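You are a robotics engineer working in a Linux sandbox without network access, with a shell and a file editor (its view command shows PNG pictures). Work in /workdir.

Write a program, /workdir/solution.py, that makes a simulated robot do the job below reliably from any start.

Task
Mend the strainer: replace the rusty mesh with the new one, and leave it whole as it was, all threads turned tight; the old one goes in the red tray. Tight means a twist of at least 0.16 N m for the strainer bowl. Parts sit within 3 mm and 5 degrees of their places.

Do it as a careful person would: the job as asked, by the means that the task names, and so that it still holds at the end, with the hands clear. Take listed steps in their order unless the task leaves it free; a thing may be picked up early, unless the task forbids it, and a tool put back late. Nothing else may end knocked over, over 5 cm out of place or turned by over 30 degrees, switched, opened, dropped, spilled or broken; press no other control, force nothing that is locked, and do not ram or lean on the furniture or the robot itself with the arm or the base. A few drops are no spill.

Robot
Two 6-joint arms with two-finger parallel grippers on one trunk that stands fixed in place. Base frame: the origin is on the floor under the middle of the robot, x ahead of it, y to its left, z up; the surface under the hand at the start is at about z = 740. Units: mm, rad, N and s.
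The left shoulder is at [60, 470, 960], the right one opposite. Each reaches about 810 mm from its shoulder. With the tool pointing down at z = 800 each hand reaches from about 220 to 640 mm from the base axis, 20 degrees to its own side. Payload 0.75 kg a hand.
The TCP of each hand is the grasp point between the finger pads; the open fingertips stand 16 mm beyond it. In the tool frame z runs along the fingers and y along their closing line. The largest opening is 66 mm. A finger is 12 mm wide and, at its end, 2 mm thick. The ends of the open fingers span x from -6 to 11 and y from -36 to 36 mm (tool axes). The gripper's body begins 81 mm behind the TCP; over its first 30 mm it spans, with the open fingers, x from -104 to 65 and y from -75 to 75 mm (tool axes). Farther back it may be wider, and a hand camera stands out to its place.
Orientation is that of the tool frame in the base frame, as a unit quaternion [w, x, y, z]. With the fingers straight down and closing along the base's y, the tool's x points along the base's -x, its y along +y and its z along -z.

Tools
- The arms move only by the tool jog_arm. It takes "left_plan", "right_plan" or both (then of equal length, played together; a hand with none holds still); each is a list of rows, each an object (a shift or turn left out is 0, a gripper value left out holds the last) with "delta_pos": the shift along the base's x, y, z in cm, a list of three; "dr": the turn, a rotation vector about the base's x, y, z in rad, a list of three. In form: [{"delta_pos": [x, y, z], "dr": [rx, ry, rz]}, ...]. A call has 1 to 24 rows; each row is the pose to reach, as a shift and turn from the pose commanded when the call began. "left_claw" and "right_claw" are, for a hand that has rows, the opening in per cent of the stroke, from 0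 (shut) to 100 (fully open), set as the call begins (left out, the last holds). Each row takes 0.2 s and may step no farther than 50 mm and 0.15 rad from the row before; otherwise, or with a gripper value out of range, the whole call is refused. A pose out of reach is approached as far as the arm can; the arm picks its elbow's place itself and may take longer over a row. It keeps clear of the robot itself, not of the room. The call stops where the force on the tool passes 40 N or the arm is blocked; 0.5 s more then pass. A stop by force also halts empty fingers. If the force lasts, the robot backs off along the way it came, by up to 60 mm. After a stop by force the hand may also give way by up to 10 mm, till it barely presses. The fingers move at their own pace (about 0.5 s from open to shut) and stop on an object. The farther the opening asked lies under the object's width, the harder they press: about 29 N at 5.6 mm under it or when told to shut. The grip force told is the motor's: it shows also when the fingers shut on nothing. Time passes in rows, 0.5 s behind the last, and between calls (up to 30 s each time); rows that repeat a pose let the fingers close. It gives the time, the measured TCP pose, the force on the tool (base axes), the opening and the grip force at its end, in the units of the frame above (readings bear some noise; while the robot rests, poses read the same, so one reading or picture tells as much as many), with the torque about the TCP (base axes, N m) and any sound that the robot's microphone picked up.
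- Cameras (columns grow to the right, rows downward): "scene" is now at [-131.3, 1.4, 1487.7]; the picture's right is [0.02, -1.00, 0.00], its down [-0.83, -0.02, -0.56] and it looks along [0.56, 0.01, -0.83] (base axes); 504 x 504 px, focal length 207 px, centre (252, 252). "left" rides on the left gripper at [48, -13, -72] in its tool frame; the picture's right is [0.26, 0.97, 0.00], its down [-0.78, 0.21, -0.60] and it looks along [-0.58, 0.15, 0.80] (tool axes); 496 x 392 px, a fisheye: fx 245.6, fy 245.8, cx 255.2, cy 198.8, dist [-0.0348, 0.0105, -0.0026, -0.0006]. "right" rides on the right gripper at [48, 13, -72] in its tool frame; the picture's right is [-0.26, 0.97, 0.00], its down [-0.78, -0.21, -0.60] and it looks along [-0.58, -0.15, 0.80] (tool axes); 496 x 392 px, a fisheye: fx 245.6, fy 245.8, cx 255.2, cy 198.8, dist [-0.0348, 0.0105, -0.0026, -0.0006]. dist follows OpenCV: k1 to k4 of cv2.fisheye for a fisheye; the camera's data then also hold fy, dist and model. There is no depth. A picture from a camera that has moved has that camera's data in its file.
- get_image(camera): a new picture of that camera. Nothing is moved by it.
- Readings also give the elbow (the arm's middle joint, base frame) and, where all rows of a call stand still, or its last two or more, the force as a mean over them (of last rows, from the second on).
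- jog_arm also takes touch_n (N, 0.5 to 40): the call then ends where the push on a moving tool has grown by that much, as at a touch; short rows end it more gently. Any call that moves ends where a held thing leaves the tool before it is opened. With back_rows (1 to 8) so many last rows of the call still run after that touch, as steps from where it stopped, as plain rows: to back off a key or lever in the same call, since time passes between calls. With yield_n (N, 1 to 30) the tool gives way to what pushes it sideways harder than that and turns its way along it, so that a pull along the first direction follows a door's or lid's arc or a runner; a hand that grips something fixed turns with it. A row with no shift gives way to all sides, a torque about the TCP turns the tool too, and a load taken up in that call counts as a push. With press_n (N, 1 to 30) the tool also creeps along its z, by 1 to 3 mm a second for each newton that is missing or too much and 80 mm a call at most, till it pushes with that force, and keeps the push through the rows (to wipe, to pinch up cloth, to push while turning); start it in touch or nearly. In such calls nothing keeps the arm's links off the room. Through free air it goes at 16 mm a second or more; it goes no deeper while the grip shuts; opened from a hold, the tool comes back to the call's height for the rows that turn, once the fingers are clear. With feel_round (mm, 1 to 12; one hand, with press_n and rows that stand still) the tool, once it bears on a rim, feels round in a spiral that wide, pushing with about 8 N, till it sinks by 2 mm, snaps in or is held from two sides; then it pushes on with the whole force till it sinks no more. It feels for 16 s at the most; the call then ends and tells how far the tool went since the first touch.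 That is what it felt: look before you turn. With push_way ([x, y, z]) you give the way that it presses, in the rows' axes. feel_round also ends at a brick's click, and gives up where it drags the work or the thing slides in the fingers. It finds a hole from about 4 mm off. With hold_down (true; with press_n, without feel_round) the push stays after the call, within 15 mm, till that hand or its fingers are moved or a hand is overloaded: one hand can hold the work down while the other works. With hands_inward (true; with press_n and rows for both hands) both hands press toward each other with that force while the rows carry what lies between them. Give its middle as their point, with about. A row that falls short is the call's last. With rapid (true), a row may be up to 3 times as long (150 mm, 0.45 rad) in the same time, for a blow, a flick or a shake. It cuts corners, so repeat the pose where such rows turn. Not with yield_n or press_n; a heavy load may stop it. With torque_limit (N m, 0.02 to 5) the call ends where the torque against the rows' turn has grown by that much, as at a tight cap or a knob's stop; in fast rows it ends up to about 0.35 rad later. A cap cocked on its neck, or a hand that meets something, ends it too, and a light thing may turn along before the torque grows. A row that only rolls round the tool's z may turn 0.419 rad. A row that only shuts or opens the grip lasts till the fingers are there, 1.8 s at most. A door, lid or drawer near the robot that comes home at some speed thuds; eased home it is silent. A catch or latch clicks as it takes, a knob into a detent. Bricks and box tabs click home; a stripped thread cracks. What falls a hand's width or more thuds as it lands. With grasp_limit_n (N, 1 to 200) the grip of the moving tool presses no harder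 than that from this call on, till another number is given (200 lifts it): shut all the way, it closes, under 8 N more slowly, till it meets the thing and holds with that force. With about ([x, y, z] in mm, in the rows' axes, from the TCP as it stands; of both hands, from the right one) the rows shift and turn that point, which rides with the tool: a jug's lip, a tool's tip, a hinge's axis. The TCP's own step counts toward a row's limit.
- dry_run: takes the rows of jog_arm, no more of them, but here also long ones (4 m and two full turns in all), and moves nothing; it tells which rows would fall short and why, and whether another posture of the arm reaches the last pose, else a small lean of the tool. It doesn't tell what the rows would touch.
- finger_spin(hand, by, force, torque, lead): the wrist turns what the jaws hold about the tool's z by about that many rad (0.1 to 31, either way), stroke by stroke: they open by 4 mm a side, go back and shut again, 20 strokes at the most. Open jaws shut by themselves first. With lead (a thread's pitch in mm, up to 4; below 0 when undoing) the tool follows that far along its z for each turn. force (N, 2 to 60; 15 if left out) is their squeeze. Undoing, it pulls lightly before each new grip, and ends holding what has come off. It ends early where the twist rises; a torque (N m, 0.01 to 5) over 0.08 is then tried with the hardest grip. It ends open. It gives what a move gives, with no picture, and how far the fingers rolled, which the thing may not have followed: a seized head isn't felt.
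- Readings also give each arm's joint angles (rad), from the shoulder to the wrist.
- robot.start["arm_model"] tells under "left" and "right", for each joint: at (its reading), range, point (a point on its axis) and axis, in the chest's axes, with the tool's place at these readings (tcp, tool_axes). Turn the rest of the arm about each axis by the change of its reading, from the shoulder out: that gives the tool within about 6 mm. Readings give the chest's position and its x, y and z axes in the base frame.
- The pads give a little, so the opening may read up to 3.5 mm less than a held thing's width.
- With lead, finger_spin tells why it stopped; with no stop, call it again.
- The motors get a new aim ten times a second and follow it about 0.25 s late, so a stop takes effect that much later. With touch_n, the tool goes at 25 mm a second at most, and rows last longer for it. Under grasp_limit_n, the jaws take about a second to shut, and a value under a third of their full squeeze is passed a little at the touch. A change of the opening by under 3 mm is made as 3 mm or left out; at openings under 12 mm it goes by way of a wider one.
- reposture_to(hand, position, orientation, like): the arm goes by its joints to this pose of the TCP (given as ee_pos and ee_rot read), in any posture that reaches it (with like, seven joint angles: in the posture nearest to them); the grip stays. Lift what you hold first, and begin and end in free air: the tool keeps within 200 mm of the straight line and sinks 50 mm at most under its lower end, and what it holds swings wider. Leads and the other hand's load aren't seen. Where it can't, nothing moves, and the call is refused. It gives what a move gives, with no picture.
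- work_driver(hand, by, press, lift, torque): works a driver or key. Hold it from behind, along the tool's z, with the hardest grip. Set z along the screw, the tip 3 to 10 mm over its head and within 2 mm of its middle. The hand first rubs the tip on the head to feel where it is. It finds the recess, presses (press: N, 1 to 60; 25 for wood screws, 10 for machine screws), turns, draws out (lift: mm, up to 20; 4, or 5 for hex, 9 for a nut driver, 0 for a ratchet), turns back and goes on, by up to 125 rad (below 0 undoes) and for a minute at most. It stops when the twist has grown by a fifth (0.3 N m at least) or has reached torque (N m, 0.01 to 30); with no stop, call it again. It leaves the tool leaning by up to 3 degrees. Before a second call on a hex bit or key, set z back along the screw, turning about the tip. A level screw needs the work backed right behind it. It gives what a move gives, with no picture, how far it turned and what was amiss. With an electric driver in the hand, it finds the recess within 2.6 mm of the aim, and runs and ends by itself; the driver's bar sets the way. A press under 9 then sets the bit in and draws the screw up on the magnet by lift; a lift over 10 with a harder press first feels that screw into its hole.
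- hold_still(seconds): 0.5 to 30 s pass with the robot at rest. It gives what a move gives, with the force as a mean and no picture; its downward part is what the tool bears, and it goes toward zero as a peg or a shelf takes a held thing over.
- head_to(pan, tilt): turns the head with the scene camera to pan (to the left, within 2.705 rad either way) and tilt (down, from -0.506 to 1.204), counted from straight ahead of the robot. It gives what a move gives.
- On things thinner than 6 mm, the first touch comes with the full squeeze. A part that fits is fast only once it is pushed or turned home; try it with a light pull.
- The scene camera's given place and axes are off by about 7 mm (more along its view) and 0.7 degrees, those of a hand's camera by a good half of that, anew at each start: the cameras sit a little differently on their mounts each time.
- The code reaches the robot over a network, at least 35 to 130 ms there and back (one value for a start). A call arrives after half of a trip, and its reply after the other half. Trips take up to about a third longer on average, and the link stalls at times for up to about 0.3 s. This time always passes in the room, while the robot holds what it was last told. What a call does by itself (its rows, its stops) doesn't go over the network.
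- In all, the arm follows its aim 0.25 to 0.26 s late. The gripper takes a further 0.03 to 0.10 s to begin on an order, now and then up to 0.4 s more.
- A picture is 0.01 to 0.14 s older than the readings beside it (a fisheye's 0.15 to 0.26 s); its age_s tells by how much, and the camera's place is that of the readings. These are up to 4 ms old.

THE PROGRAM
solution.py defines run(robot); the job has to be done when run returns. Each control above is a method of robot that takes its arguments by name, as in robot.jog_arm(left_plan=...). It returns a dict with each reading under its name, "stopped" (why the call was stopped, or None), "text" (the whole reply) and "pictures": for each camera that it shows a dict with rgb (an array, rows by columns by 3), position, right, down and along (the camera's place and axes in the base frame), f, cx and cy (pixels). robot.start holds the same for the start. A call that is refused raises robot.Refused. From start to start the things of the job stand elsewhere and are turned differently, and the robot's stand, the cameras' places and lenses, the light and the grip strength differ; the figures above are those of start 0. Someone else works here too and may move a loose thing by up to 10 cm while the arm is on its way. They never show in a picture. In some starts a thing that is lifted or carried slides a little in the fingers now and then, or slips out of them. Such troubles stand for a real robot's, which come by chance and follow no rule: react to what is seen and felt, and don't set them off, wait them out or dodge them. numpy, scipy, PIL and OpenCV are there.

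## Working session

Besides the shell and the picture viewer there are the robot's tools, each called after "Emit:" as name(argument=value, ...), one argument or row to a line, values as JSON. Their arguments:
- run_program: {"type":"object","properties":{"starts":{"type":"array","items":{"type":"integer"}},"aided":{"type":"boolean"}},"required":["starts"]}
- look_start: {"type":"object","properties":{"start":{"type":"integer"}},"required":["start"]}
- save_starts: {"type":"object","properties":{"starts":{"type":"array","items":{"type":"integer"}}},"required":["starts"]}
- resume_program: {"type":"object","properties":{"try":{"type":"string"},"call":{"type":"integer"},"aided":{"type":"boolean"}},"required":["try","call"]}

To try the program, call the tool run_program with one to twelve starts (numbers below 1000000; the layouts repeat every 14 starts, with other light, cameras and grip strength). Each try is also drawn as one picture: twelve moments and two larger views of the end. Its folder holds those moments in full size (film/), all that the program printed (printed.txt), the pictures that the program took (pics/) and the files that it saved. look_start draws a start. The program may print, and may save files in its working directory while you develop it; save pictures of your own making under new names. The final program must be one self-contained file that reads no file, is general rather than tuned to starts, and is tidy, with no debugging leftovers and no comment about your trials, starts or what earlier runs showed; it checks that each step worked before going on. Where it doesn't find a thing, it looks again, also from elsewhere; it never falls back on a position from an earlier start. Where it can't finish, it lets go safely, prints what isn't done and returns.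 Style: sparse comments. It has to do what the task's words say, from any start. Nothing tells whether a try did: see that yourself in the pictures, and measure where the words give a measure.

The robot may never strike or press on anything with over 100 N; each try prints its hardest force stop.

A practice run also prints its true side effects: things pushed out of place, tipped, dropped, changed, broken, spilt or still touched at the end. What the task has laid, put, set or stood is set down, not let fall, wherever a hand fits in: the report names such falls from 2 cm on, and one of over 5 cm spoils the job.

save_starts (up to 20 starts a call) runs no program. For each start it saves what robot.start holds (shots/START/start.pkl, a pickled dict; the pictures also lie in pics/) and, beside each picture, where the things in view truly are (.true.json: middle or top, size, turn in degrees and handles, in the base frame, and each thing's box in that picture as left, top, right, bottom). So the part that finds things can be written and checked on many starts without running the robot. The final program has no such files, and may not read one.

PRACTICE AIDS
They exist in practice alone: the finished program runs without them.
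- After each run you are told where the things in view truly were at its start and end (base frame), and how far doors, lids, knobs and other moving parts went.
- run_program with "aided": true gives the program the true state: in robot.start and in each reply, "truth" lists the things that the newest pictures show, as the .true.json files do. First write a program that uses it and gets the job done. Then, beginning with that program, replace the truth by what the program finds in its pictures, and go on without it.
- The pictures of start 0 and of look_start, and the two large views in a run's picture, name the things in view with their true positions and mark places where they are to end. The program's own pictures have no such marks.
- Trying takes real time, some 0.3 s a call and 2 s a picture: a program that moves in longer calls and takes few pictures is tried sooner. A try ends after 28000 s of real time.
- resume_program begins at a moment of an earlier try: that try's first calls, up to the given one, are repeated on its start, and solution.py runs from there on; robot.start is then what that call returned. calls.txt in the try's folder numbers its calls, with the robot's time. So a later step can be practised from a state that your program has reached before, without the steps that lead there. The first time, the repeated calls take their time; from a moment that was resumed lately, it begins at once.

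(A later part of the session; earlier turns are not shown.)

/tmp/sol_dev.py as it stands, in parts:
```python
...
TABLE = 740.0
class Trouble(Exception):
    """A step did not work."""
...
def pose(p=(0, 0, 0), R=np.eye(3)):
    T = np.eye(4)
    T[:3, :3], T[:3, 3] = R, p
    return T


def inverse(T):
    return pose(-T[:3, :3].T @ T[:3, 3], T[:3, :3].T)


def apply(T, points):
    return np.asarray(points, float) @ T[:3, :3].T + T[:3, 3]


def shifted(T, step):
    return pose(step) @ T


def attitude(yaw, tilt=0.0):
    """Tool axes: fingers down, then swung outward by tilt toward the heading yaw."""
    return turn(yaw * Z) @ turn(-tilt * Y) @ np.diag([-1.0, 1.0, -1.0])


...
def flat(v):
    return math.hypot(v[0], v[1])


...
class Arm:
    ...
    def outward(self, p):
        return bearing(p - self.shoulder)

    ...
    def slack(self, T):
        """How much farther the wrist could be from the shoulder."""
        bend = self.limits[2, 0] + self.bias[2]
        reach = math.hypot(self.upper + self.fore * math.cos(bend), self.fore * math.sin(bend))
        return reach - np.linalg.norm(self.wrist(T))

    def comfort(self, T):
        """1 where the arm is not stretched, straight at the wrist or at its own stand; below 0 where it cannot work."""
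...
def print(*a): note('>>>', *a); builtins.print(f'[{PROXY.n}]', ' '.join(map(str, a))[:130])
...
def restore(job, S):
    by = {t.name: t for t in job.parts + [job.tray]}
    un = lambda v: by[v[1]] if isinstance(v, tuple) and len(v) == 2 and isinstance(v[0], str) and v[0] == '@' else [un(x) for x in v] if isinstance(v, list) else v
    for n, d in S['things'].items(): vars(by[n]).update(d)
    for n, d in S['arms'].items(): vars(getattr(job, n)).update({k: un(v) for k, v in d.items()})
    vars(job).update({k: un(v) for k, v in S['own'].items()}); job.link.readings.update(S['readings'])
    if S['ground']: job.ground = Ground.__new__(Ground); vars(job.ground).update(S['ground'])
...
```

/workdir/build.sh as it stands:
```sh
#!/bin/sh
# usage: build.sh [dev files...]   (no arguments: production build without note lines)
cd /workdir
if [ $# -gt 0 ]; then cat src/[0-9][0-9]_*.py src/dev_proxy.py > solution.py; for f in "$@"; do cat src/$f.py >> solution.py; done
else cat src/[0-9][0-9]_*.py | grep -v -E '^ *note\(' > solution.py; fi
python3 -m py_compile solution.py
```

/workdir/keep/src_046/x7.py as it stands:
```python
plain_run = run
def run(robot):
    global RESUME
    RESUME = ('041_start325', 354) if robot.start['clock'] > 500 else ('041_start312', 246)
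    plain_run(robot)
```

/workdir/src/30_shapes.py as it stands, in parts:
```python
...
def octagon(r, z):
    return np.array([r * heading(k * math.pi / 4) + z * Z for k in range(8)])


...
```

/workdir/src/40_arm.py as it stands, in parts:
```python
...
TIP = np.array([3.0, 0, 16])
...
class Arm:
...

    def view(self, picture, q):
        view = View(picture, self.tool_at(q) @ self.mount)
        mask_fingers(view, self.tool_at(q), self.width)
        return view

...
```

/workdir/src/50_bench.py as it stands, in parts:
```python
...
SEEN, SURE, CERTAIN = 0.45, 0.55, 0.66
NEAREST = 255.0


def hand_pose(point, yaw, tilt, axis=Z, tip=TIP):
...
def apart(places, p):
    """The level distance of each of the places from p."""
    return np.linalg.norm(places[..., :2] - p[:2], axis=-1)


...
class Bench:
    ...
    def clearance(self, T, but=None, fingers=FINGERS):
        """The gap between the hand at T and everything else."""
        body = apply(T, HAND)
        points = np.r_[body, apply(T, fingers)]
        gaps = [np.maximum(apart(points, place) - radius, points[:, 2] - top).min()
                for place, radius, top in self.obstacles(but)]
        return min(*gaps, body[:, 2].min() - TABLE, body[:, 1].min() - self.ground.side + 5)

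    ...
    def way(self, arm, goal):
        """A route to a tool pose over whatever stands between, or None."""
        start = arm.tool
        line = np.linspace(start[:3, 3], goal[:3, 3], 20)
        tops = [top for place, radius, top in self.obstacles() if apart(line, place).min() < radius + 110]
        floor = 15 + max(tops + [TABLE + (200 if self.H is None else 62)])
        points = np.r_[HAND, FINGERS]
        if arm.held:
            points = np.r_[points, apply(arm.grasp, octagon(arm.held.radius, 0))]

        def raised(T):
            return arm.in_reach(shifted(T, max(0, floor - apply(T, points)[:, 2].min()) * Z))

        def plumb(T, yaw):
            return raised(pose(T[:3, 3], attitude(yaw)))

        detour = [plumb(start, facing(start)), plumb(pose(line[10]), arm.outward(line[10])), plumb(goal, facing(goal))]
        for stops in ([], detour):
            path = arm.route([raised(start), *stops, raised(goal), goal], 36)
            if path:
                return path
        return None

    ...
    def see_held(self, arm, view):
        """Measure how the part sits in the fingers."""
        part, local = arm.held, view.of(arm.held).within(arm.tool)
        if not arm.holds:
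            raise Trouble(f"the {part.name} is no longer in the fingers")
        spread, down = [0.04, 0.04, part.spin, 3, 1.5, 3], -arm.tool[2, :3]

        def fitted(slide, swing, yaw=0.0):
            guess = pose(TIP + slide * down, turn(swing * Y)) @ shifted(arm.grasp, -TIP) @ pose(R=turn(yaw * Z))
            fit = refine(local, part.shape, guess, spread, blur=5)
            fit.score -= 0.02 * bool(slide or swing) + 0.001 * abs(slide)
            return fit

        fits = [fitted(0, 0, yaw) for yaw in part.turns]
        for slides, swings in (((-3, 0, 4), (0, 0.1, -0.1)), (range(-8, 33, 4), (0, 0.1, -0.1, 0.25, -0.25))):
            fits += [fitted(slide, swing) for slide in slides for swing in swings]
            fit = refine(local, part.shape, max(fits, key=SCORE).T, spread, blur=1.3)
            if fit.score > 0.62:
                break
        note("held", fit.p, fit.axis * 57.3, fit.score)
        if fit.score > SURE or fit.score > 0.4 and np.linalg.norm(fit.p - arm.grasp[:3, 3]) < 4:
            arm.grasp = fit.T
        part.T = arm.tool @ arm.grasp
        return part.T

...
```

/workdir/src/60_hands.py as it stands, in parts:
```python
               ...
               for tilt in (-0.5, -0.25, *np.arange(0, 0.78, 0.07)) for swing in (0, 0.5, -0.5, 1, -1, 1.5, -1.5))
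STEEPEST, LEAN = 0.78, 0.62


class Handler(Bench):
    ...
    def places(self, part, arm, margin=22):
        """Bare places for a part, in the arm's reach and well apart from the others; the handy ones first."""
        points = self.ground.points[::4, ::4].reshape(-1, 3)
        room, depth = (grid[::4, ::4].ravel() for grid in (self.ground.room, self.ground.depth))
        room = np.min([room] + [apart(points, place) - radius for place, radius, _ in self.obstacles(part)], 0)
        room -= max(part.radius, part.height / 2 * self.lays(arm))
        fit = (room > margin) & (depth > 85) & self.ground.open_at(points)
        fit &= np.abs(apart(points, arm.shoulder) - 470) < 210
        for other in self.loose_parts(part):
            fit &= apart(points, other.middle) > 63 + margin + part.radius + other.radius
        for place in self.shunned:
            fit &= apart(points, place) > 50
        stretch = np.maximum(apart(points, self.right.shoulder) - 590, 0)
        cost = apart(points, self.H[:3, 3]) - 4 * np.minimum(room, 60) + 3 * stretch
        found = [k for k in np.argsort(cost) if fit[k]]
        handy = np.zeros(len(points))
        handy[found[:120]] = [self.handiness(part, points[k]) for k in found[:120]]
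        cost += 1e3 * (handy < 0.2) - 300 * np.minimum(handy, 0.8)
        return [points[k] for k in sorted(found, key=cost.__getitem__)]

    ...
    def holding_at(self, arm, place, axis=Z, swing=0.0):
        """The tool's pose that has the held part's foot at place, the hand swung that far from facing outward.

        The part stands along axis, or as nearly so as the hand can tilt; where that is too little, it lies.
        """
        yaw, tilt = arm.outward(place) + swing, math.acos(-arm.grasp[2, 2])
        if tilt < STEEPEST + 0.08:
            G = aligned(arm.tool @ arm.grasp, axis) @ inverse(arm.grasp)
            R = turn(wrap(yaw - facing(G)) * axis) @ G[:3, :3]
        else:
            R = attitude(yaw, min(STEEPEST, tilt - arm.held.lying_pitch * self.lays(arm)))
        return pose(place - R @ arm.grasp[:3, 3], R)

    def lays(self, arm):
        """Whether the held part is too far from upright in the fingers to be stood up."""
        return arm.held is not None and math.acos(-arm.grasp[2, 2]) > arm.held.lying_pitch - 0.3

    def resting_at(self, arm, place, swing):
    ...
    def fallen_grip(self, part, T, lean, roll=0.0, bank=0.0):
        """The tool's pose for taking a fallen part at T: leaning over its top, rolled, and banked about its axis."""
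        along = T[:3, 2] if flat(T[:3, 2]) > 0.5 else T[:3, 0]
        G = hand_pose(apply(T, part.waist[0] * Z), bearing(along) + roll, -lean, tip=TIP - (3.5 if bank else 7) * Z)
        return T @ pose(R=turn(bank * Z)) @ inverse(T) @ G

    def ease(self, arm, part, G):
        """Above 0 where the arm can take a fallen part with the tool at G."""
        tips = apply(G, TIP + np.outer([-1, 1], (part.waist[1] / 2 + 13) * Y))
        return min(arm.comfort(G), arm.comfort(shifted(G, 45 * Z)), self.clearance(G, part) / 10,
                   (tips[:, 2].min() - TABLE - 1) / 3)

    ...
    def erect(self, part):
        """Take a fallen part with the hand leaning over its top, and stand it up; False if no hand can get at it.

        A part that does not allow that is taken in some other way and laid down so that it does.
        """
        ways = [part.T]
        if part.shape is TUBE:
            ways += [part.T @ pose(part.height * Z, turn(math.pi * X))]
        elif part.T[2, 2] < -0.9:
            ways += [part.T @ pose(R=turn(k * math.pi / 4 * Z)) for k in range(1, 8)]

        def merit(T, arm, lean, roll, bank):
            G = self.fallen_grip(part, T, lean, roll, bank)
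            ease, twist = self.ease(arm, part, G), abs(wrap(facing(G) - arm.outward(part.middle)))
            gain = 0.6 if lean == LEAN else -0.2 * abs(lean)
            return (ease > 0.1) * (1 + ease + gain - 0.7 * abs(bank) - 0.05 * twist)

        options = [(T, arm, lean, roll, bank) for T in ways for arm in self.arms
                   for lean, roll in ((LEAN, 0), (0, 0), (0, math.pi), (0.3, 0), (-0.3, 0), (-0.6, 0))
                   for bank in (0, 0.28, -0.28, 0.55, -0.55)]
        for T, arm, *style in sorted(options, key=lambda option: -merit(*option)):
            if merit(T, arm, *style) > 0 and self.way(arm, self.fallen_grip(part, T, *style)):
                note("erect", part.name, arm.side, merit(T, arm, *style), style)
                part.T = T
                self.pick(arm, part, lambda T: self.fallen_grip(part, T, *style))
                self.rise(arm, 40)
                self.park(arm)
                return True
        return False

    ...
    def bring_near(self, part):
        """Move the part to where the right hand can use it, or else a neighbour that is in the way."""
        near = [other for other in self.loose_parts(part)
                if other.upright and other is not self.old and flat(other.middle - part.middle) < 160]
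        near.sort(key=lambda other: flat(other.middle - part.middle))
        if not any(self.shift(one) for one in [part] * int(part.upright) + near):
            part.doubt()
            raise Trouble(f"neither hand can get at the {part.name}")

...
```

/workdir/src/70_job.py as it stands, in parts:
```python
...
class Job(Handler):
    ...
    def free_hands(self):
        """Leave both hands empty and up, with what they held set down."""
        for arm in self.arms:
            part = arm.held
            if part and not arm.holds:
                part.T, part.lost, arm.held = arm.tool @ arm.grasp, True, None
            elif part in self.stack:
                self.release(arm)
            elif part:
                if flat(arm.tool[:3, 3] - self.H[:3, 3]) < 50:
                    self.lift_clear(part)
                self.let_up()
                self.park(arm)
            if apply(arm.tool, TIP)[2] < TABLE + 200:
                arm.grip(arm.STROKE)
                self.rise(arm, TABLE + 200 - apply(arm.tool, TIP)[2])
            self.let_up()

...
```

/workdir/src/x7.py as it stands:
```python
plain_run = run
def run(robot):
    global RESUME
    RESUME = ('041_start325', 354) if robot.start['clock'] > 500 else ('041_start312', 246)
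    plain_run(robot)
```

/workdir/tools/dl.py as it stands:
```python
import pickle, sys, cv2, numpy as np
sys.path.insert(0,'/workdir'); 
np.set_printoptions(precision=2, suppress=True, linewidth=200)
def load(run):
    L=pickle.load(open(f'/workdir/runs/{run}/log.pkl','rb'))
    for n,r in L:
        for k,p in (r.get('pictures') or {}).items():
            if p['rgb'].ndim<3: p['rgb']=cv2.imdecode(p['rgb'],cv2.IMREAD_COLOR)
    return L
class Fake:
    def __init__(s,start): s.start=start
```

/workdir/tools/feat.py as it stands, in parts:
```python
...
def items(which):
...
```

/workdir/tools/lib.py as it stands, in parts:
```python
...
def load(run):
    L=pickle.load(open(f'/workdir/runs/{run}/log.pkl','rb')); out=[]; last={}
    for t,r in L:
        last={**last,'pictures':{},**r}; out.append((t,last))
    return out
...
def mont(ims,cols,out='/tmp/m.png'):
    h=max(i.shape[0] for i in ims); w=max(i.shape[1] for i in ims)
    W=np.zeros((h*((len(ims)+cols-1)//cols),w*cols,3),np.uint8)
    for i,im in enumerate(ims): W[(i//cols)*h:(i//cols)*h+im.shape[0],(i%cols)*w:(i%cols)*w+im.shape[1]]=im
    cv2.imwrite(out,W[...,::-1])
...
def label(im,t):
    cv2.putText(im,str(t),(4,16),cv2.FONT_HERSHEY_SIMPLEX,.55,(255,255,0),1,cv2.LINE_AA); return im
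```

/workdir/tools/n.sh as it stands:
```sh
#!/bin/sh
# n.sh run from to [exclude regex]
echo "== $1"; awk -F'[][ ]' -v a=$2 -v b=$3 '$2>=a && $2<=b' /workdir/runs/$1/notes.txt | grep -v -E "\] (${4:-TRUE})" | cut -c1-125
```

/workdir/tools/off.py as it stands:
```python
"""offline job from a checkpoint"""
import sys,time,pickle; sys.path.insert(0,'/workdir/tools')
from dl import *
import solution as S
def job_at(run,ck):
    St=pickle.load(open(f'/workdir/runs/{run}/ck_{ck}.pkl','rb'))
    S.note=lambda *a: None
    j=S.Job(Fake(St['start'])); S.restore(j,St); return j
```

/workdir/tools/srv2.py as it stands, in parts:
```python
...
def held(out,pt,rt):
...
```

```bash
cd /workdir; tools/n.sh 046_start344 298 331 'TRUE' | cut -c1-120; grep -E '\] park' runs/046_start344/notes.txt; cat tools/drift.py | head -20; python3 - <<'E'
import re,numpy as np
for run in ('046_start349','046_start340','046_start346','041_start317'):
    last=None; out=[]
    for l in open(f'/workdir/runs/{run}/notes.txt'):
        if '=====' in l: out.append('|'+l.split()[-1])
        m=re.match(r'\[(\d+) .*?\] head \[(.*?)\]',l)
        if m:
            p=np.array(m[2].split(),float)[:2]
            if last is None or np.hypot(*(p-last))>3.5: out.append(f'{m[1]}:{p}'); last=p
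    print(run,' '.join(out))
E
```

```text
== 046_start344
[300 469s] bowl [293.6  80.3 739.4] [-0.4  0.3 57.3] 0.769 0.737
[300 469s] align [  1.6  -2.8 -14. ] 1.03
[302 471s] bowl [293.3  80.6 739.8] [-0.3 -0.1 57.3] 0.743 0.725
[302 471s] align [-1.3  0.7 -0.4] 0.467
[304 474s] bowl [292.   79.  740.4] [ 0.1  0.2 57.3] 0.634 0.603
[304 474s] align [ 0.  -0.5 -0.9] 0.746
[306 476s] gripped 48.4
[307 476s] held [18.1  0.4 64.7] [-16.5  -0.4 -54.9] 0.618
[311 484s] >>> While screwing on the bowl: the bowl is no longer in the fingers.
[316 490s] head [382.  -34.  738.2] [-0.4  0.1 57.3] 0.762 0.707
[316 490s] seated [ 6.1 -4.7 -3.9] 0.3 0.26
[319 493s] search bowl [394.2 -44.6 929.1] [614.8  12.7 763.5] [ 0.1 -1.   0. ] 0.544
[322 511s] search bowl [621.1 -33.3 763.6] [626.5  18.7 762.8] [ 0.1 -1.  -0. ] 0.678
[322 511s] >>> While screwing on the bowl: neither hand can get at the bowl.
[327 529s] search bowl [633.4 -27.3 762.1] [626.5  22.2 766.1] [ 0.2 -1.  -0.2] 0.614
[330 543s] search bowl [635.7 -22.7 758. ] [625.3  18.2 763.4] [ 0.1 -1.  -0. ] 0.699
[330 543s] >>> While screwing on the bowl: neither hand can get at the bowl.
[41 88s] park [ 290. -160.  740.] 0 0.75 False
[67 139s] park [ 530. -180.  740.] 0 0.75 False
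[132 239s] park [290.  80. 740.] 0 0.75 False
[192 329s] park [ 550. -320.  740.] 0 0.75 False
[220 366s] park [ 375.7 -284.4  744. ] 0 0.75 False
import sys,re,glob
import numpy as np
for d in sorted(sum([glob.glob('/workdir/runs/'+a+'*') for a in sys.argv[1:]],[])):
    try: L=open(d+'/notes.txt').read().splitlines()
    except: continue
    out=[];cur=None;last=None;first=None
    for l in L:
        if '=====' in l:
            if cur and first is not None and last is not None and ('bowl' in cur or np.hypot(*(last-first)[:2])>3): out.append('%s %s'%(cur[:14],np.round((last-first)[:2],0)))
            cur=l.split('=====')[1].strip().replace('taking off the ','-').replace('screwing on the ','+').replace('pressing on the ','+'); first=last
        m=re.search(r'\] head \[([^\]]*)\]',l)
        if m:
            last=np.array(m.group(1).split(),float)
            if first is None: first=last
    if cur and first is not None and last is not None and ('bowl' in cur or np.hypot(*(last-first)[:2])>3): out.append('%s %s'%(cur[:14],np.round((last-first)[:2],0)))
    print(d.split('/')[-1],'; '.join(out))
046_start349 |strainer |hand |hand |mesh |cover 34:[ 509.4 -130. ] |bowl 81:[ 500.1 -132.5] 103:[ 494.6 -132.4] |keeper |tray |mesh |keeper |bowl |cover |work |end
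046_start340 |strainer |hand |hand |mesh |cover 79:[ 383.6 -105.8] |bowl 108:[ 381.5 -109.3] 127:[ 373.3 -105.8] |keeper 180:[ 376.3 -103.6] |tray |mesh |keeper |bowl 322:[ 372.  -106.4] |cover 410:[ 374.7 -103.5] |work |end
046_start346 |strainer |hand |hand |mesh |cover 61:[374.6   4.3] |bowl 109:[370.2   2.6] 125:[366.7   1. ] |keeper |tray |mesh |keeper |bowl |cover 414:[3.706e+02 1.000e-01] 423:[367.4  -1.9] |work 433:[369.7   0.9] |end
041_start317 |strainer |hand |hand |mesh |cover 61:[432.6 -30.8] |bowl 97:[429.3 -33.1] 110:[427.4 -36.1] 140:[423.9 -34.2] |keeper |tray |mesh |keeper |bowl 351:[419.5 -36.9] 381:[421.4 -40.5] |cover 447:[425.7 -39.6] |work |end
```

```bash
cd /workdir && cat > /tmp/t3.py <<'E'
import sys; sys.path.insert(0,'/workdir/tools')
from off import *; from lib import mont,label
import math,glob
run='046_start344'; L=load(run); ck=max(c for c in (int(f.split('_')[-1][:-4]) for f in glob.glob(f'/workdir/runs/{run}/ck_*')) if c<=322)
St=pickle.load(open(f'/workdir/runs/{run}/ck_{ck}.pkl','rb')); j=job_at(run,ck)
for n,r in L[1:323]: St['readings'].update({a:b for a,b in r.items() if a not in('pictures','truth') and a[0]!='_'})
St.update(L[323][1]['_snap']); S.restore(j,St); part=j.bowl; print(part.middle,part.T[:3,2])
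for arm in j.arms:
  print(arm.side,S.flat(part.middle-arm.shoulder),arm.outward(part.middle))
  for lean,roll in ((.62,0),(0,0),(0,math.pi),(.3,0),(-.3,0),(-.6,0),(.6,math.pi),(-.6,math.pi),(-.9,0)):
    row=[]
    for bank in (0,.28,-.28,.55,-.55,.8,-.8):
        G=j.fallen_grip(part,part.T,lean,roll,bank); tips=S.apply(G,S.TIP+np.outer([-1,1],(part.waist[1]/2+13)*S.Y))
        if arm.slack(G)>-15: row.append('b%.2f: sl%.0f cf%.1f/%.1f cl%.0f tip%.0f %s'%(bank,arm.slack(G),arm.comfort(G),arm.comfort(S.shifted(G,45*S.Z)),j.clearance(G,part),tips[:,2].min()-740,'W' if j.way(arm,G) else '-'))
    print(' ',lean,round(roll,1),' | '.join(row))
mont([label(L[i][1]['pictures'][L[i][1]['_arm']['side']]['rgb'].copy(),i) for i in (319,322,330)],3)
E
python3 /tmp/t3.py; tools/n.sh 046_start349 60 104 'TRUE|held' | cut -c1-90
```

```text
[633.4 -27.3 762.1] [ 0.1 -1.  -0. ]
right 724.6236337971673 0.6576465633255677
  0.62 0 b0.55: sl20 cf0.6/0.7 cl-6 tip0 W | b0.80: sl47 cf0.7/0.8 cl-23 tip-7 W
  0 0 b0.55: sl-13 cf-1.1/-1.1 cl-7 tip-1 - | b0.80: sl19 cf0.5/0.7 cl-8 tip-7 W
  0 3.1 b0.80: sl15 cf0.4/0.5 cl30 tip-7 -
  0.3 0 b0.55: sl12 cf0.2/0.3 cl-14 tip-0 W | b0.80: sl44 cf0.3/0.6 cl-17 tip-7 W
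  -0.3 0 
  -0.6 0 
  0.6 3.1 
  -0.6 3.1 b0.55: sl20 cf0.6/0.7 cl-9 tip0 W | b0.80: sl48 cf0.6/0.7 cl-20 tip-7 W
  -0.9 0 
left 758.9269028536523 -0.7141344310706668
  0.62 0 
  0 0 
  0 3.1 
  0.3 0 
  -0.3 0 
  -0.6 0 b0.80: sl-3 cf-0.5/-0.3 cl-2 tip-7 -
  0.6 3.1 b0.80: sl-1 cf-0.4/-0.2 cl-19 tip-7 -
  -0.6 3.1 
  -0.9 0 b0.55: sl-5 cf-0.7/-0.4 cl-9 tip1 - | b0.80: sl9 cf0.0/0.4 cl-25 tip-6 -
== 046_start349
[60 108s] head [ 509.4 -130.4  739.9] [ 0.   0.2 57.3] 0.715 0.701
[60 108s] align [ 2.1 -0.1  4.2] 0.378
[64 114s] head [ 507.4 -130.9  740. ] [ 0.2 -0.2 57.3] 0.685 0.609
[64 114s] align [-1.3  0.9  4.1] 0.379
[66 116s] head [ 507.3 -131.2  739.3] [ 0.3 -0.4 57.3] 0.702 0.649
[66 116s] align [-1.7 -0.6 -0.4] 1.18
[68 118s] head [ 507.1 -130.9  739.4] [ 0.3 -0.4 57.3] 0.707 0.652
[68 118s] align [ 0.2  0.  -1.6] 0.351
[70 120s] gripped 48.8
[72 127s] stroke 5.59 -0.04
[75 132s] head [ 506.4 -131.3  740.4] [ 0.4 -0.  57.3] 0.677 0.639
[75 132s] align [0.3 1.  6.6] 0.461
[77 134s] gripped 49
[78 138s] stroke 5.56 -0.1
[81 143s] head [ 500.1 -132.5  738.2] [ 0.4  0.7 57.3] 0.682 0.665
[81 143s] align [-5.3  1.7 11. ] 1.03
[83 145s] head [ 499.5 -131.4  740. ] [ 0.5 -0.3 57.3] 0.686 0.662
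[83 145s] align [ 0.  -0.9  5.9] 0.455
[85 148s] gripped 49
[86 152s] stroke 5.57 -0.02
[89 157s] head [ 497.  -132.9  738.4] [ 0.5  0.7 57.3] 0.68 0.637
[89 157s] align [-2.9  0.   6.9] 0.687
[91 159s] head [ 496.9 -131.6  739.5] [ 0.4 -0.3 57.3] 0.691 0.644
[91 159s] align [-1.1 -1.8  1.4] 0.045
[93 160s] head [ 496.9 -131.5  739.7] [ 0.4 -0.3 57.3] 0.712 0.648
[93 160s] align [0.9 0.1 0.7] 0.0459
[95 163s] gripped 48.6
[96 167s] stroke 5.57 -0.02
[100 173s] grip bowl 1 0.28 0
[103 177s] head [ 494.6 -132.4  738.6] [ 0.3  0.4 57.3] 0.665 0.624
[103 177s] align [ -0.1   1.8 -15.6] 0.825
```

View /tmp/m.png

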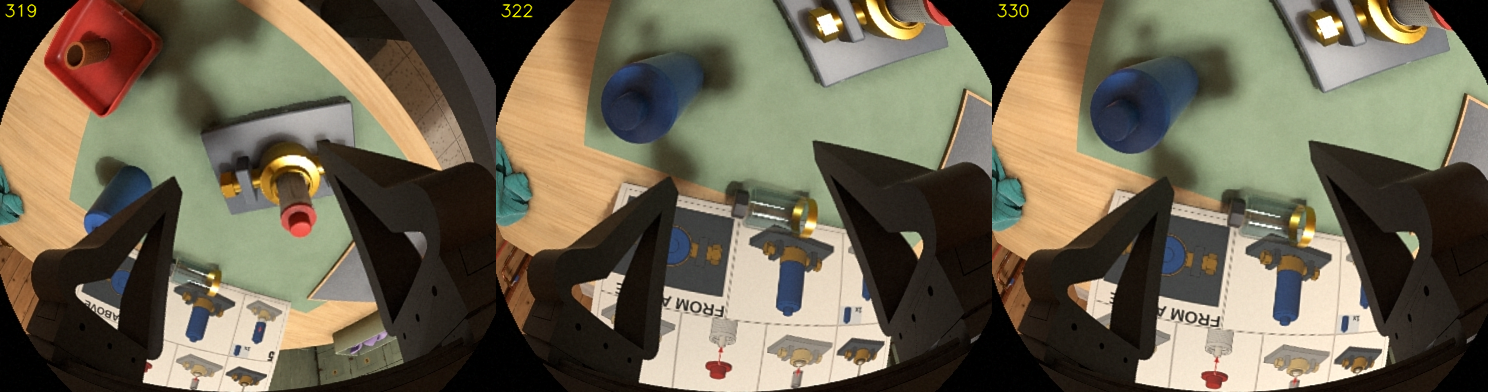

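```bash
cd /workdir && python3 - <<'E'
import cv2
im=cv2.imread('runs/046_start349/film.png'); print(im.shape); h=im.shape[0]
cv2.imwrite('/tmp/m.png',im[int(h*.52):])
E
```

```text
(1000, 1280, 3)
```

View /tmp/m.png

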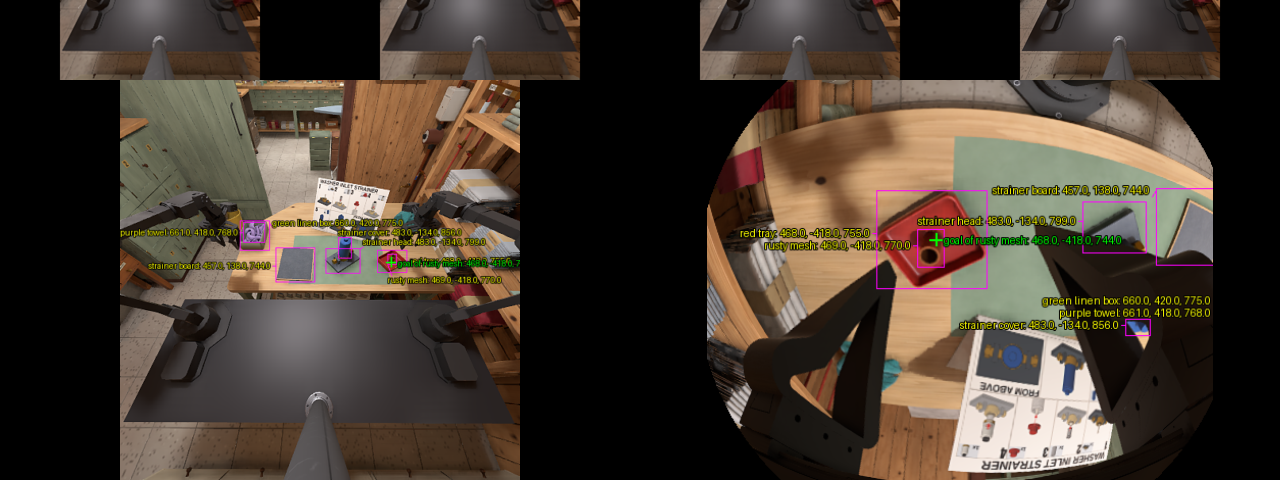

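```bash
cd /workdir && cat > tools/sub.py <<'E'
def sub(p,*pairs):
    s=open(p).read()
    for a,b in pairs:
        assert s.count(a)==1,(p,a,s.count(a)); s=s.replace(a,b)
    open(p,'w').write(s)
E
python3 - <<'E'
import sys; sys.path.insert(0,'tools'); from sub import sub
sub('src/60_hands.py',
 ("(tips[:, 2].min() - TABLE - 1) / 3)","(tips[:, 2].min() - TABLE + 4) / 8)"),
 ("(-0.3, 0), (-0.6, 0))\n","(-0.3, 0), (-0.6, 0), (-0.6, math.pi))\n"),
 ("flat(other.middle - part.middle) < 160]","flat(other.middle - part.middle) < 220]"),
 ('''            fit &= apart(points, other.middle) > 63 + margin + part.radius + other.radius
''','''            berth = 63 + margin * (1 if other.upright else 5)
            fit &= apart(points, other.middle) > berth + part.radius + other.radius
'''))
E
awk 'length>120{print FILENAME": "FNR}' src/[0-9]*.py; echo "RESUME = ('046_start344', 311)
plain_body = body
def body(job):
    first = [True]; step = job.fit_bowl
    def once():
        if first: first.pop(); raise Trouble('slip')
        step()
    job.fit_bowl = once; plain_body(job)" > src/x7.py; ./build.sh none x7
```

```text
(no output)
```

Emit:
resume_program(
  try="046_start344",
  call=311,
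)

```text
start 344: the program crashed; ended at 484 s after 0 calls; force stops 0; side effects: wf bowl is still touched; picture: runs/047_start344/film.png
truly, at the start (base frame, mm): strainer head middle [377.0, -51.0, 799.0], turned -38.0 degrees; new mesh middle [413.0, 267.0, 774.0], turned 146.0 degrees; strainer cover middle [377.0, -51.0, 856.0], turned -38.0 degrees; scrap top [385.0, -307.0, 744.0], turned -100.0 degrees; red tray middle [385.0, -307.0, 755.0], turned -100.0 degrees; strainer board middle [440.0, 258.0, 744.0], turned -69.0 degrees
truly, at the end (base frame, mm): strainer head middle [377.0, -47.0, 799.0], turned -38.0 degrees; new mesh middle [377.0, -47.0, 824.0], turned 73.0 degrees; mesh keeper middle [377.0, -47.0, 859.0], turned -39.0 degrees; strainer bowl middle [397.0, -40.0, 903.0], turned 162.0 degrees; strainer cover middle [531.0, -188.0, 798.0], turned -60.0 degrees; rusty mesh middle [386.0, -308.0, 770.0], turned -64.0 degrees; scrap top [385.0, -307.0, 744.0], turned -100.0 degrees; strainer board middle [440.0, 258.0, 744.0], turned -69.0 degrees; red tray middle [385.0, -307.0, 755.0], turned -100.0 degrees; leaflet middle [743.0, -2.0, 873.0], turned -82.0 degrees; purple towel middle [611.0, 518.0, 768.0], its own corners [[577.0, 557.0, 775.0], [549.0, 487.0, 803.0], [700.0, 462.0, 786.0], [702.0, 582.0, 757.0]], 19% lying open; green linen box middle [610.0, 520.0, 775.0], turned -90.0 degrees
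Traceback (most recent call last):
  File "solution.py", line 2046, in run
    try: body(JOB)
         ~~~~^^^^^
  File "solution.py", line 2063, in body
    job.fit_bowl = once; plain_body(job)
                         ~~~~~~~~~~^^^^^
  File "solution.py", line 2051, in body
    job.done = k; mark(steps[k][0])
                  ~~~~^^^^^^^^^^^^^
  File "solution.py", line 2031, in mark
    pickle.dump(snapshot(JOB), open(f'ck_{PROXY.n}.pkl', 'wb')); note('=====', tag)
    ~~~~~~~~~~~^^^^^^^^^^^^^^^^^^^^^^^^^^^^^^^^^^^^^^^^^^^^^^^^
AttributeError: Can't get local object 'body.<locals>.once'
```

```bash
cd /workdir && ./build.sh none; python3 - <<'E'
import sys; sys.path.insert(0,'/workdir/tools')
from dl import *; from lib import mont,label
def show(run,a,b):
    L=load(run)
    for i in range(a,b):
        n,r=L[i]
        if n!='get_image': print(run[-3:],i,r.get('clock'),r.get('right_ee_pos'),r.get('right_grip_width'),r.get('right_finger_force'),r.get('heard'),str(r.get('stopped'))[:70],{k:(v if 'plan' not in k else len(v)) for k,v in r['_call'][1].items()})
    return L
L=show('046_start344',306,315); show('046_start347',74,80); show('046_start347',395,401); show('041_start319',75,81)
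mont([label(L[i][1]['pictures']['right']['rgb'].copy(),i) for i in (307,311)],2)
E
grep -h '>>>' runs/03[0-5]_*/notes.txt | grep -E 'no longer|left the tool' | cut -c1-140 | sed 's/^[^>]*>>> //' | sed 's/: the right arm was stopped: stopped in row [0-9]* .right hand./ R/' | cut -c1-80| sort | uniq -c; grep -E 'While' runs/038_start302/printed.txt | head -2 | cut -c1-160
```

```text
344 306 475.9 [292.9, 63.7, 809.1] 48.4 32.6 None None {'right_plan': 2, 'right_claw': 0.0}
344 308 478.7 [292.8, 63.0, 832.8] 48.4 33.1 None None {'right_plan': 7}
344 309 481.5 [357.2, -34.9, 956.8] 48.4 33.4 None None {'right_plan': 11}
344 310 483.8 [391.3, -60.2, 949.5] 43.3 31.0 None None {'right_plan': 6}
344 312 485.1 [391.0, -60.5, 949.0] 65.9 0.1 None None {'right_plan': 2, 'right_claw': 100.0}
344 313 486.9 [390.7, -61.2, 954.5] 65.9 0.0 None None {'right_plan': 6}
344 314 487.8 [390.7, -61.2, 954.5] 65.9 0.1 None None {'right_plan': 2, 'right_claw': 100.0}
347 74 126.8 [392.7, -61.3, 914.9] 20.2 30.6 None None {'right_plan': 3}
347 75 128.0 [393.4, -60.0, 921.8] 20.2 31.1 pop None {'right_plan': 3}
347 77 131.4 [392.0, -63.0, 990.3] 0.0 24.1 None stopped in row 11 (right hand): the held thing left the tool; the comm {'right_plan': 14}
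347 78 132.8 [391.5, -63.4, 990.2] 65.5 0.1 None None {'right_plan': 2, 'right_claw': 100.0}
347 79 134.7 [353.3, -114.1, 945.6] 65.5 0.0 None None {'right_plan': 7}
347 395 541.1 [460.2, -298.8, 859.5] 43.9 0.1 None None {'right_plan': 1}
347 396 542.3 [459.3, -298.6, 859.4] 20.2 31.2 None None {'right_plan': 2, 'right_claw': 0.0}
347 398 544.3 [460.0, -298.8, 889.0] 0.0 21.0 None stopped in row 5 (right hand): the held thing left the tool; the comma {'right_plan': 7}
347 399 545.7 [460.0, -298.8, 889.0] 65.8 0.0 None None {'right_plan': 2, 'right_claw': 100.0}
347 400 548.3 [460.0, -299.4, 953.0] 65.8 0.0 None None {'right_plan': 10}
319 75 148.3 [391.9, -63.2, 915.7] 20.2 33.0 None None {'right_plan': 3}
319 76 149.5 [393.4, -61.3, 924.0] 20.2 33.2 pop None {'right_plan': 3}
319 78 152.2 [393.3, -62.8, 970.6] 0.0 25.3 None stopped in row 8 (right hand): the held thing left the tool; the comma {'right_plan': 14}
319 79 153.6 [392.8, -63.5, 970.5] 66.0 0.1 None None {'right_plan': 2, 'right_claw': 100.0}
319 80 155.6 [352.9, -115.7, 946.1] 66.0 0.1 None None {'right_plan': 7}
      1 While putting the rusty mesh in the tray R: the held thing left the t
      1 While screwing on the bowl R: the held thing left the tool; the comm
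      2 While taking off the bowl R: the held thing left the tool; the comman
      1 While taking off the cover R: the held thing left the tool; the comman
      1 While taking off the keeper R: the held thing left the tool; the comm
While taking off the keeper: the keeper does not come off.
While screwing on the bowl: the right arm was stopped: stopped in row 4 (right hand): the held thing left the tool; the commanded pose is now the measured one.
```

View /tmp/m.png

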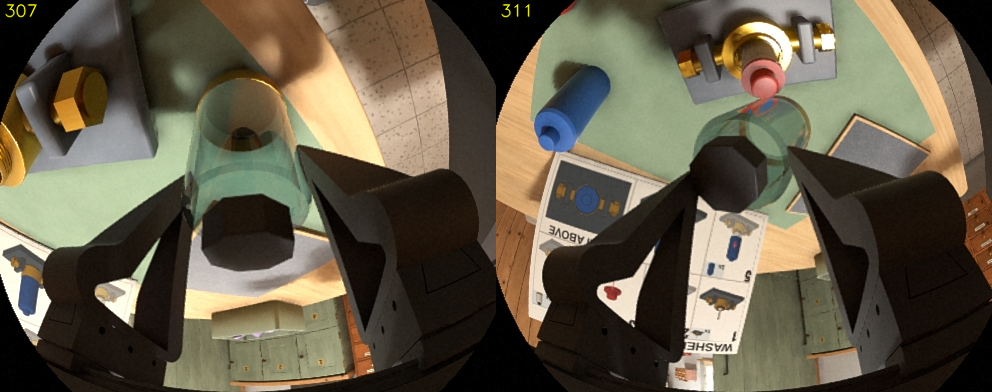

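```bash
cd /workdir && python3 - <<'E'
import re,glob,numpy as np
n=0
for f in sorted(sum([glob.glob(f'/workdir/runs/{k}_*/notes.txt') for k in ('030','031','035','039','041','046')],[])):
    last=None; n+=1; prev=''
    for l in open(f):
        if '=====' in l: st=l.split('=====')[1].strip()
        if 'gripped' in l: last=None
        m=re.match(r'\[(\d+) .*?\] held \[(.*?)\] \[(.*?)\] (\S+)',l)
        if m:
            p=np.array(m[2].split(),float); ax=np.array(m[3].split(),float)/57.3; h=(np.array([3,0,16])-p)@ax
            if last is not None and abs(h-last)>3.5: print(f.split('/')[-2],m[1],st,'tip height %.1f -> %.1f'%(last,h),m[4],'after',prev.split()[2])
            last=h
        prev=l
print(n)
E
```

```text
030_start102 139 taking off the bowl tip height 49.6 -> 61.8 0.486 after park
031_start104 186 putting the rusty mesh in the tray tip height 35.9 -> 41.4 0.724 after pull
031_start108 393 pressing on the cover tip height 104.8 -> 108.4 0.714 after held
035_start196 70 taking off the cover tip height 106.1 -> 112.6 0.708 after park
035_start196 135 taking off the bowl tip height 50.5 -> 54.1 0.683 after park
035_start205 133 taking off the bowl tip height 49.1 -> 56.3 0.663 after park
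041_start313 41 fetching the new mesh tip height 35.1 -> 38.7 0.762 after park
041_start316 46 fetching the new mesh tip height 35.6 -> 39.8 0.815 after down
041_start319 304 screwing on the bowl tip height 49.9 -> 55.6 0.646 after held
046_start342 150 taking off the bowl tip height 50.3 -> 54.4 0.684 after park
046_start342 401 pressing on the cover tip height 105.6 -> 109.2 0.726 after align
046_start343 158 taking off the bowl tip height 49.0 -> 54.1 0.641 after pull
046_start346 303 screwing on the bowl tip height 50.6 -> 63.1 0.673 after held
046_start347 47 fetching the new mesh tip height 35.9 -> 39.8 0.739 after park
046_start350 386 pressing on the cover tip height 104.8 -> 111.8 0.757 after held
57
```

```bash
cd /workdir && python3 - <<'E'
import sys; sys.path.insert(0,'tools'); from sub import sub
sub('src/50_bench.py',
 ("NEAREST = 255.0\n","NEAREST = 255.0\nSLIDE = 22.0\n"),
 ("apply(arm.grasp, octagon(arm.held.radius, 0))]","apply(shifted(arm.grasp, SLIDE * Z), octagon(arm.held.radius, 0))]"),
 ('''"""A route to a tool pose over whatever stands between, or None."""''','''"""A route to a tool pose over whatever stands between, with room for a held part to slide; or None."""'''),
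 ("is no longer in the fingers\")","has slipped\")"))
sub('src/40_arm.py',
 ('''    def view(self, picture, q):''','''    def count_as_slid(self):
        """Note that the held part now hangs in the fingers by its top."""
        sunk = self.held.height - 13 - apply(inverse(self.grasp), TIP)[2]
        self.span, self.grasp = self.width, self.grasp @ pose(-max(sunk, 0) * Z)

    def view(self, picture, q):'''))
sub('src/70_job.py',
 ('''            if part and not arm.holds:
                part.T, part.lost''','''            if part and arm.width < 5:
                part.T, part.lost'''),
 ('''            elif part:
                if flat(''','''            elif part:
                if not arm.holds:
                    arm.count_as_slid()
                if flat('''))
E
awk 'length>120{print FILENAME": "FNR}' src/[0-9]*.py; cat > src/x7.py <<'E'
RESUME = ('046_start344', 311)
FIRST_TIME = [True]; plain_fit_bowl = Job.fit_bowl
def once(job):
    if FIRST_TIME: FIRST_TIME.pop(); raise Trouble('slip')
    plain_fit_bowl(job)
Job.fit_bowl = once
E
./build.sh none x7
```

```text
(no output)
```

Emit:
resume_program(
  try="046_start344",
  call=311,
)

```text
start 344: the program ran to its end; ended at 856 s after 250 calls; force stops 0; side effects: none; picture: runs/048_start344/film.png
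truly, at the start (base frame, mm): strainer head middle [377.0, -51.0, 799.0], turned -38.0 degrees; new mesh middle [413.0, 267.0, 774.0], turned 146.0 degrees; strainer cover middle [377.0, -51.0, 856.0], turned -38.0 degrees; scrap top [385.0, -307.0, 744.0], turned -100.0 degrees; red tray middle [385.0, -307.0, 755.0], turned -100.0 degrees; strainer board middle [440.0, 258.0, 744.0], turned -69.0 degrees
truly, at the end (base frame, mm): strainer head middle [376.0, -51.0, 799.0], turned -40.0 degrees; new mesh middle [376.0, -51.0, 824.0], turned 71.0 degrees; mesh keeper middle [376.0, -51.0, 859.0], turned -40.0 degrees; strainer bowl middle [376.0, -51.0, 845.0], turned 176.0 degrees; strainer cover middle [376.0, -51.0, 856.0], turned -41.0 degrees; rusty mesh middle [386.0, -308.0, 770.0], turned -64.0 degrees; scrap top [385.0, -307.0, 744.0], turned -100.0 degrees; red tray middle [385.0, -307.0, 755.0], turned -100.0 degrees; strainer board middle [440.0, 258.0, 744.0], turned -69.0 degrees; purple towel middle [611.0, 518.0, 768.0], its own corners [[577.0, 557.0, 775.0], [549.0, 487.0, 803.0], [700.0, 462.0, 786.0], [702.0, 582.0, 757.0]], 19% lying open; green linen box middle [610.0, 520.0, 775.0], turned -90.0 degrees; banded pack of pillowcases middle [378.0, -786.0, 967.0], turned 179.0 degrees; banded pack of pillowcases middle [378.0, -786.0, 932.0], turned -178.0 degrees; banded pack of pillowcases middle [377.0, -786.0, 897.0], turned -178.0 degrees
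[311] While screwing on the bowl: slip.
[372] While screwing on the bowl: the bowl is not where it was.
```

```bash
cd /workdir && tools/n.sh 048_start344 311 440 'TRUE|align|head|rel' | cut -c1-110 | head -80; grep -E 'screw ' runs/048_start344/notes.txt | tail -1
```

```text
== 048_start344
[311 484s] ===== screwing on the bowl
[311 484s] >>> While screwing on the bowl: slip.
[316 490s] seated [ 5.8 -4.5 -5.1] 0.309 0.256
[319 493s] search bowl [394.2 -44.6 929.1] [613.4  13.7 763.6] [ 0.2 -1.   0. ] 0.566
[322 510s] search bowl [621.5 -32.1 763.7] [626.1  18.3 762.8] [ 0.1 -1.  -0. ] 0.704
[322 510s] shift cover 1 right
[322 510s] grip cover 1 0.28 0
[325 526s] cover [ 532.5 -179.1  738.6] [-0.2  0.2 57.3] 0.777 0.735
[327 529s] cover [ 532.  -179.1  739.6] [-0.3  0.  57.3] 0.684 0.653
[329 530s] cover [ 532.2 -179.2  739.6] [-0.3 -0.  57.3] 0.688 0.652
[331 532s] cover [ 532.  -179.2  739.4] [-0.4 -0.  57.3] 0.688 0.643
[333 534s] gripped 20.3
[334 534s] held [ 31.    0.8 118.3] [-15.7  -0.5 -55.1] 0.66
[335 536s] park [ 290. -160.  740.] 0 0.75 False
[337 541s] held [ 31.8  -0.4 121.5] [-15.7   0.2 -55.1] 0.709
[338 543s] down 18 0.00892
[339 545s] down 9 0.517
[340 546s] down 0 3.03
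[344 550s] cover [ 292.2 -158.8  742.3] [-0.2 -0.  57.3] 0.781 0.767
[344 550s] erect bowl right 0.994 (-0.6 3.14 0.55)
[347 556s] bowl [624.4  17.6 762.6] [  6.5 -56.9   0.3] 0.659 0.615
[349 558s] bowl [624.4  17.1 762.7] [  6.4 -56.9   0.3] 0.678 0.627
[351 560s] bowl [624.1  17.3 762.8] [  6.5 -56.9   0.3] 0.691 0.64
[353 563s] bowl [627.6  17.6 762.4] [  6.8 -56.9   0.4] 0.651 0.584
[355 565s] bowl [628.2  17.8 762.7] [  6.3 -56.9   0.1] 0.681 0.642
[357 567s] bowl [628.3  17.6 763.1] [  6.3 -56.9  -0.2] 0.707 0.662
[359 569s] gripped 48.8
[360 569s] held [-41.9  -0.6  41.9] [ 47.3   0.3 -32.3] 0.689
[361 571s] park [ 570. -220.  740.] 0.7 0.75 False
[363 576s] held [-40.7   0.2  43.5] [ 47.1  -0.2 -32.7] 0.687
[364 578s] down 18 0.768
[365 580s] down 9 1.54
[366 582s] down 0 0.427
[367 583s] down -3 2.1
[368 585s] down -6 4.85
[372 590s] bowl [ 567.8 -229.3  737.4] [-0.1  0.6 57.3] 0.404 0.34
[372 590s] >>> While screwing on the bowl: the bowl is not where it was.
[377 598s] search bowl [ 570.  -220.   786.5] [ 606.8 -170.8  763.5] [-0.4 -0.9  0. ] 0.689
[380 616s] search bowl [ 587.4 -213.1  763.9] [ 605.3 -169.9  763.4] [-0.4 -0.9 -0. ] 0.668
[380 616s] erect bowl right 2.28 (0.62 0 -0.28)
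[384 636s] bowl [ 603.8 -172.5  763.6] [-23.9 -52.   -2.8] 0.652 0.626
[386 639s] bowl [ 603.  -172.7  762.4] [-25.  -51.6   0. ] 0.641 0.577
[388 641s] bowl [ 602.7 -172.8  762.3] [-25.1 -51.5   0.5] 0.662 0.614
[390 642s] bowl [ 602.8 -172.9  762.3] [-25.  -51.5   0.3] 0.645 0.597
[392 645s] gripped 48.8
[393 645s] held [47.1 -0.5 42.6] [-46.4  -0.2 -33.7] 0.67
[394 647s] park [ 570. -220.  740.] 0.7 0.75 False
[398 662s] held [47.1 -0.4 42.5] [-46.3  -0.5 -33.8] 0.67
[399 664s] down 18 1.29
[400 665s] down 9 1.24
[401 667s] down 0 2.24
[402 669s] down -3 1.47
[403 671s] down -6 4.29
[407 675s] bowl [ 569.  -225.3  738.6] [ 0.4 -0.2 57.3] 0.708 0.672
[407 675s] grip bowl 1 0.28 0
[410 680s] bowl [ 570.5 -224.7  739.1] [ 0.4  0.4 57.3] 0.756 0.722
[412 681s] bowl [ 570.5 -224.8  739.1] [ 0.1  0.4 57.3] 0.743 0.723
[414 684s] bowl [ 568.8 -225.   739.8] [ 0.4  0.  57.3] 0.655 0.602
[416 687s] gripped 48.4
[417 687s] held [16.4  0.7 63.1] [-15.6  -0.8 -55.1] 0.637
[421 695s] held [17.5  0.4 66.2] [-16.   -0.5 -55. ] 0.682
[423 696s] held [17.4  0.6 66.2] [-15.9  -0.7 -55. ] 0.691
[425 698s] held [17.5  0.4 66.2] [-16.   -0.5 -55. ] 0.682
[427 701s] held [17.7  0.2 66.1] [-16.1  -0.3 -55. ] 0.692
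[429 703s] held [17.7  0.3 66. ] [-16.1  -0.4 -55. ] 0.685
[430 704s] work 61.5 0 65.2
[431 704s] held [18.2  0.4 66. ] [-16.6  -0.5 -54.8] 0.712
[435 709s] stack 0.717 0.663
[519 801s] screw 18.9 0.65
```

```bash
cd /workdir && python3 - <<'E'
import sys; sys.path.insert(0,'tools'); from sub import sub
sub('src/60_hands.py',
 ('''        else:
            R = attitude(yaw, min(STEEPEST, tilt - arm.held.lying_pitch * self.lays(arm)))
''','''        elif arm.grasp[0, 2] > BACKWARD:
            R = attitude(yaw, min(STEEPEST, arm.held.lying_pitch - tilt))
        else:
            R = attitude(yaw, min(STEEPEST, tilt - arm.held.lying_pitch * self.lays(arm)))
'''),
 ('''        return arm.held is not None and math.acos(-arm.grasp[2, 2]) > arm.held.lying_pitch - 0.3
''','''        return arm.held is not None and (arm.grasp[0, 2] > BACKWARD
                                         or math.acos(-arm.grasp[2, 2]) > arm.held.lying_pitch - 0.3)
'''),
 ("STEEPEST, LEAN = 0.78, 0.62\n","STEEPEST, LEAN = 0.78, 0.62\nBACKWARD = math.sin(STEEPEST + 0.08)\n"))
E
sed -i "s/, 311)/, 310)/" src/x7.py; ./build.sh none x7; (OMP_NUM_THREADS=1 nohup python3 tools/plan.py 0 12 > /tmp/p0.log 2>&1 &); (OMP_NUM_THREADS=1 nohup python3 tools/plan.py 1 12 > /tmp/p1.log 2>&1 &); sleep 5
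```

```text
(no output)
```

Emit:
resume_program(
  try="046_start344",
  call=310,
)

```text
start 344: the program ran to its end; ended at 790 s after 194 calls; force stops 0; side effects: none; picture: runs/049_start344/film.png
truly, at the start (base frame, mm): strainer head middle [377.0, -51.0, 799.0], turned -38.0 degrees; new mesh middle [413.0, 267.0, 774.0], turned 146.0 degrees; strainer cover middle [377.0, -51.0, 856.0], turned -38.0 degrees; scrap top [385.0, -307.0, 744.0], turned -100.0 degrees; red tray middle [385.0, -307.0, 755.0], turned -100.0 degrees; strainer board middle [440.0, 258.0, 744.0], turned -69.0 degrees
truly, at the end (base frame, mm): strainer head middle [376.0, -54.0, 799.0], turned -43.0 degrees; new mesh middle [376.0, -54.0, 824.0], turned 69.0 degrees; strainer cover middle [376.0, -54.0, 856.0], turned -39.0 degrees; rusty mesh middle [386.0, -308.0, 770.0], turned -64.0 degrees; scrap top [385.0, -307.0, 744.0], turned -100.0 degrees; red tray middle [385.0, -307.0, 755.0], turned -100.0 degrees; strainer board middle [440.0, 258.0, 744.0], turned -69.0 degrees; purple towel middle [611.0, 518.0, 768.0], its own corners [[577.0, 557.0, 775.0], [549.0, 487.0, 803.0], [700.0, 462.0, 786.0], [702.0, 582.0, 757.0]], 19% lying open; green linen box middle [610.0, 520.0, 775.0], turned -90.0 degrees; banded pack of pillowcases middle [378.0, -786.0, 967.0], turned 179.0 degrees; banded pack of pillowcases middle [378.0, -786.0, 932.0], turned -178.0 degrees; banded pack of pillowcases middle [377.0, -786.0, 897.0], turned -178.0 degrees
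[310] While screwing on the bowl: slip.
[320] While screwing on the bowl: the bowl is not where it was.
```

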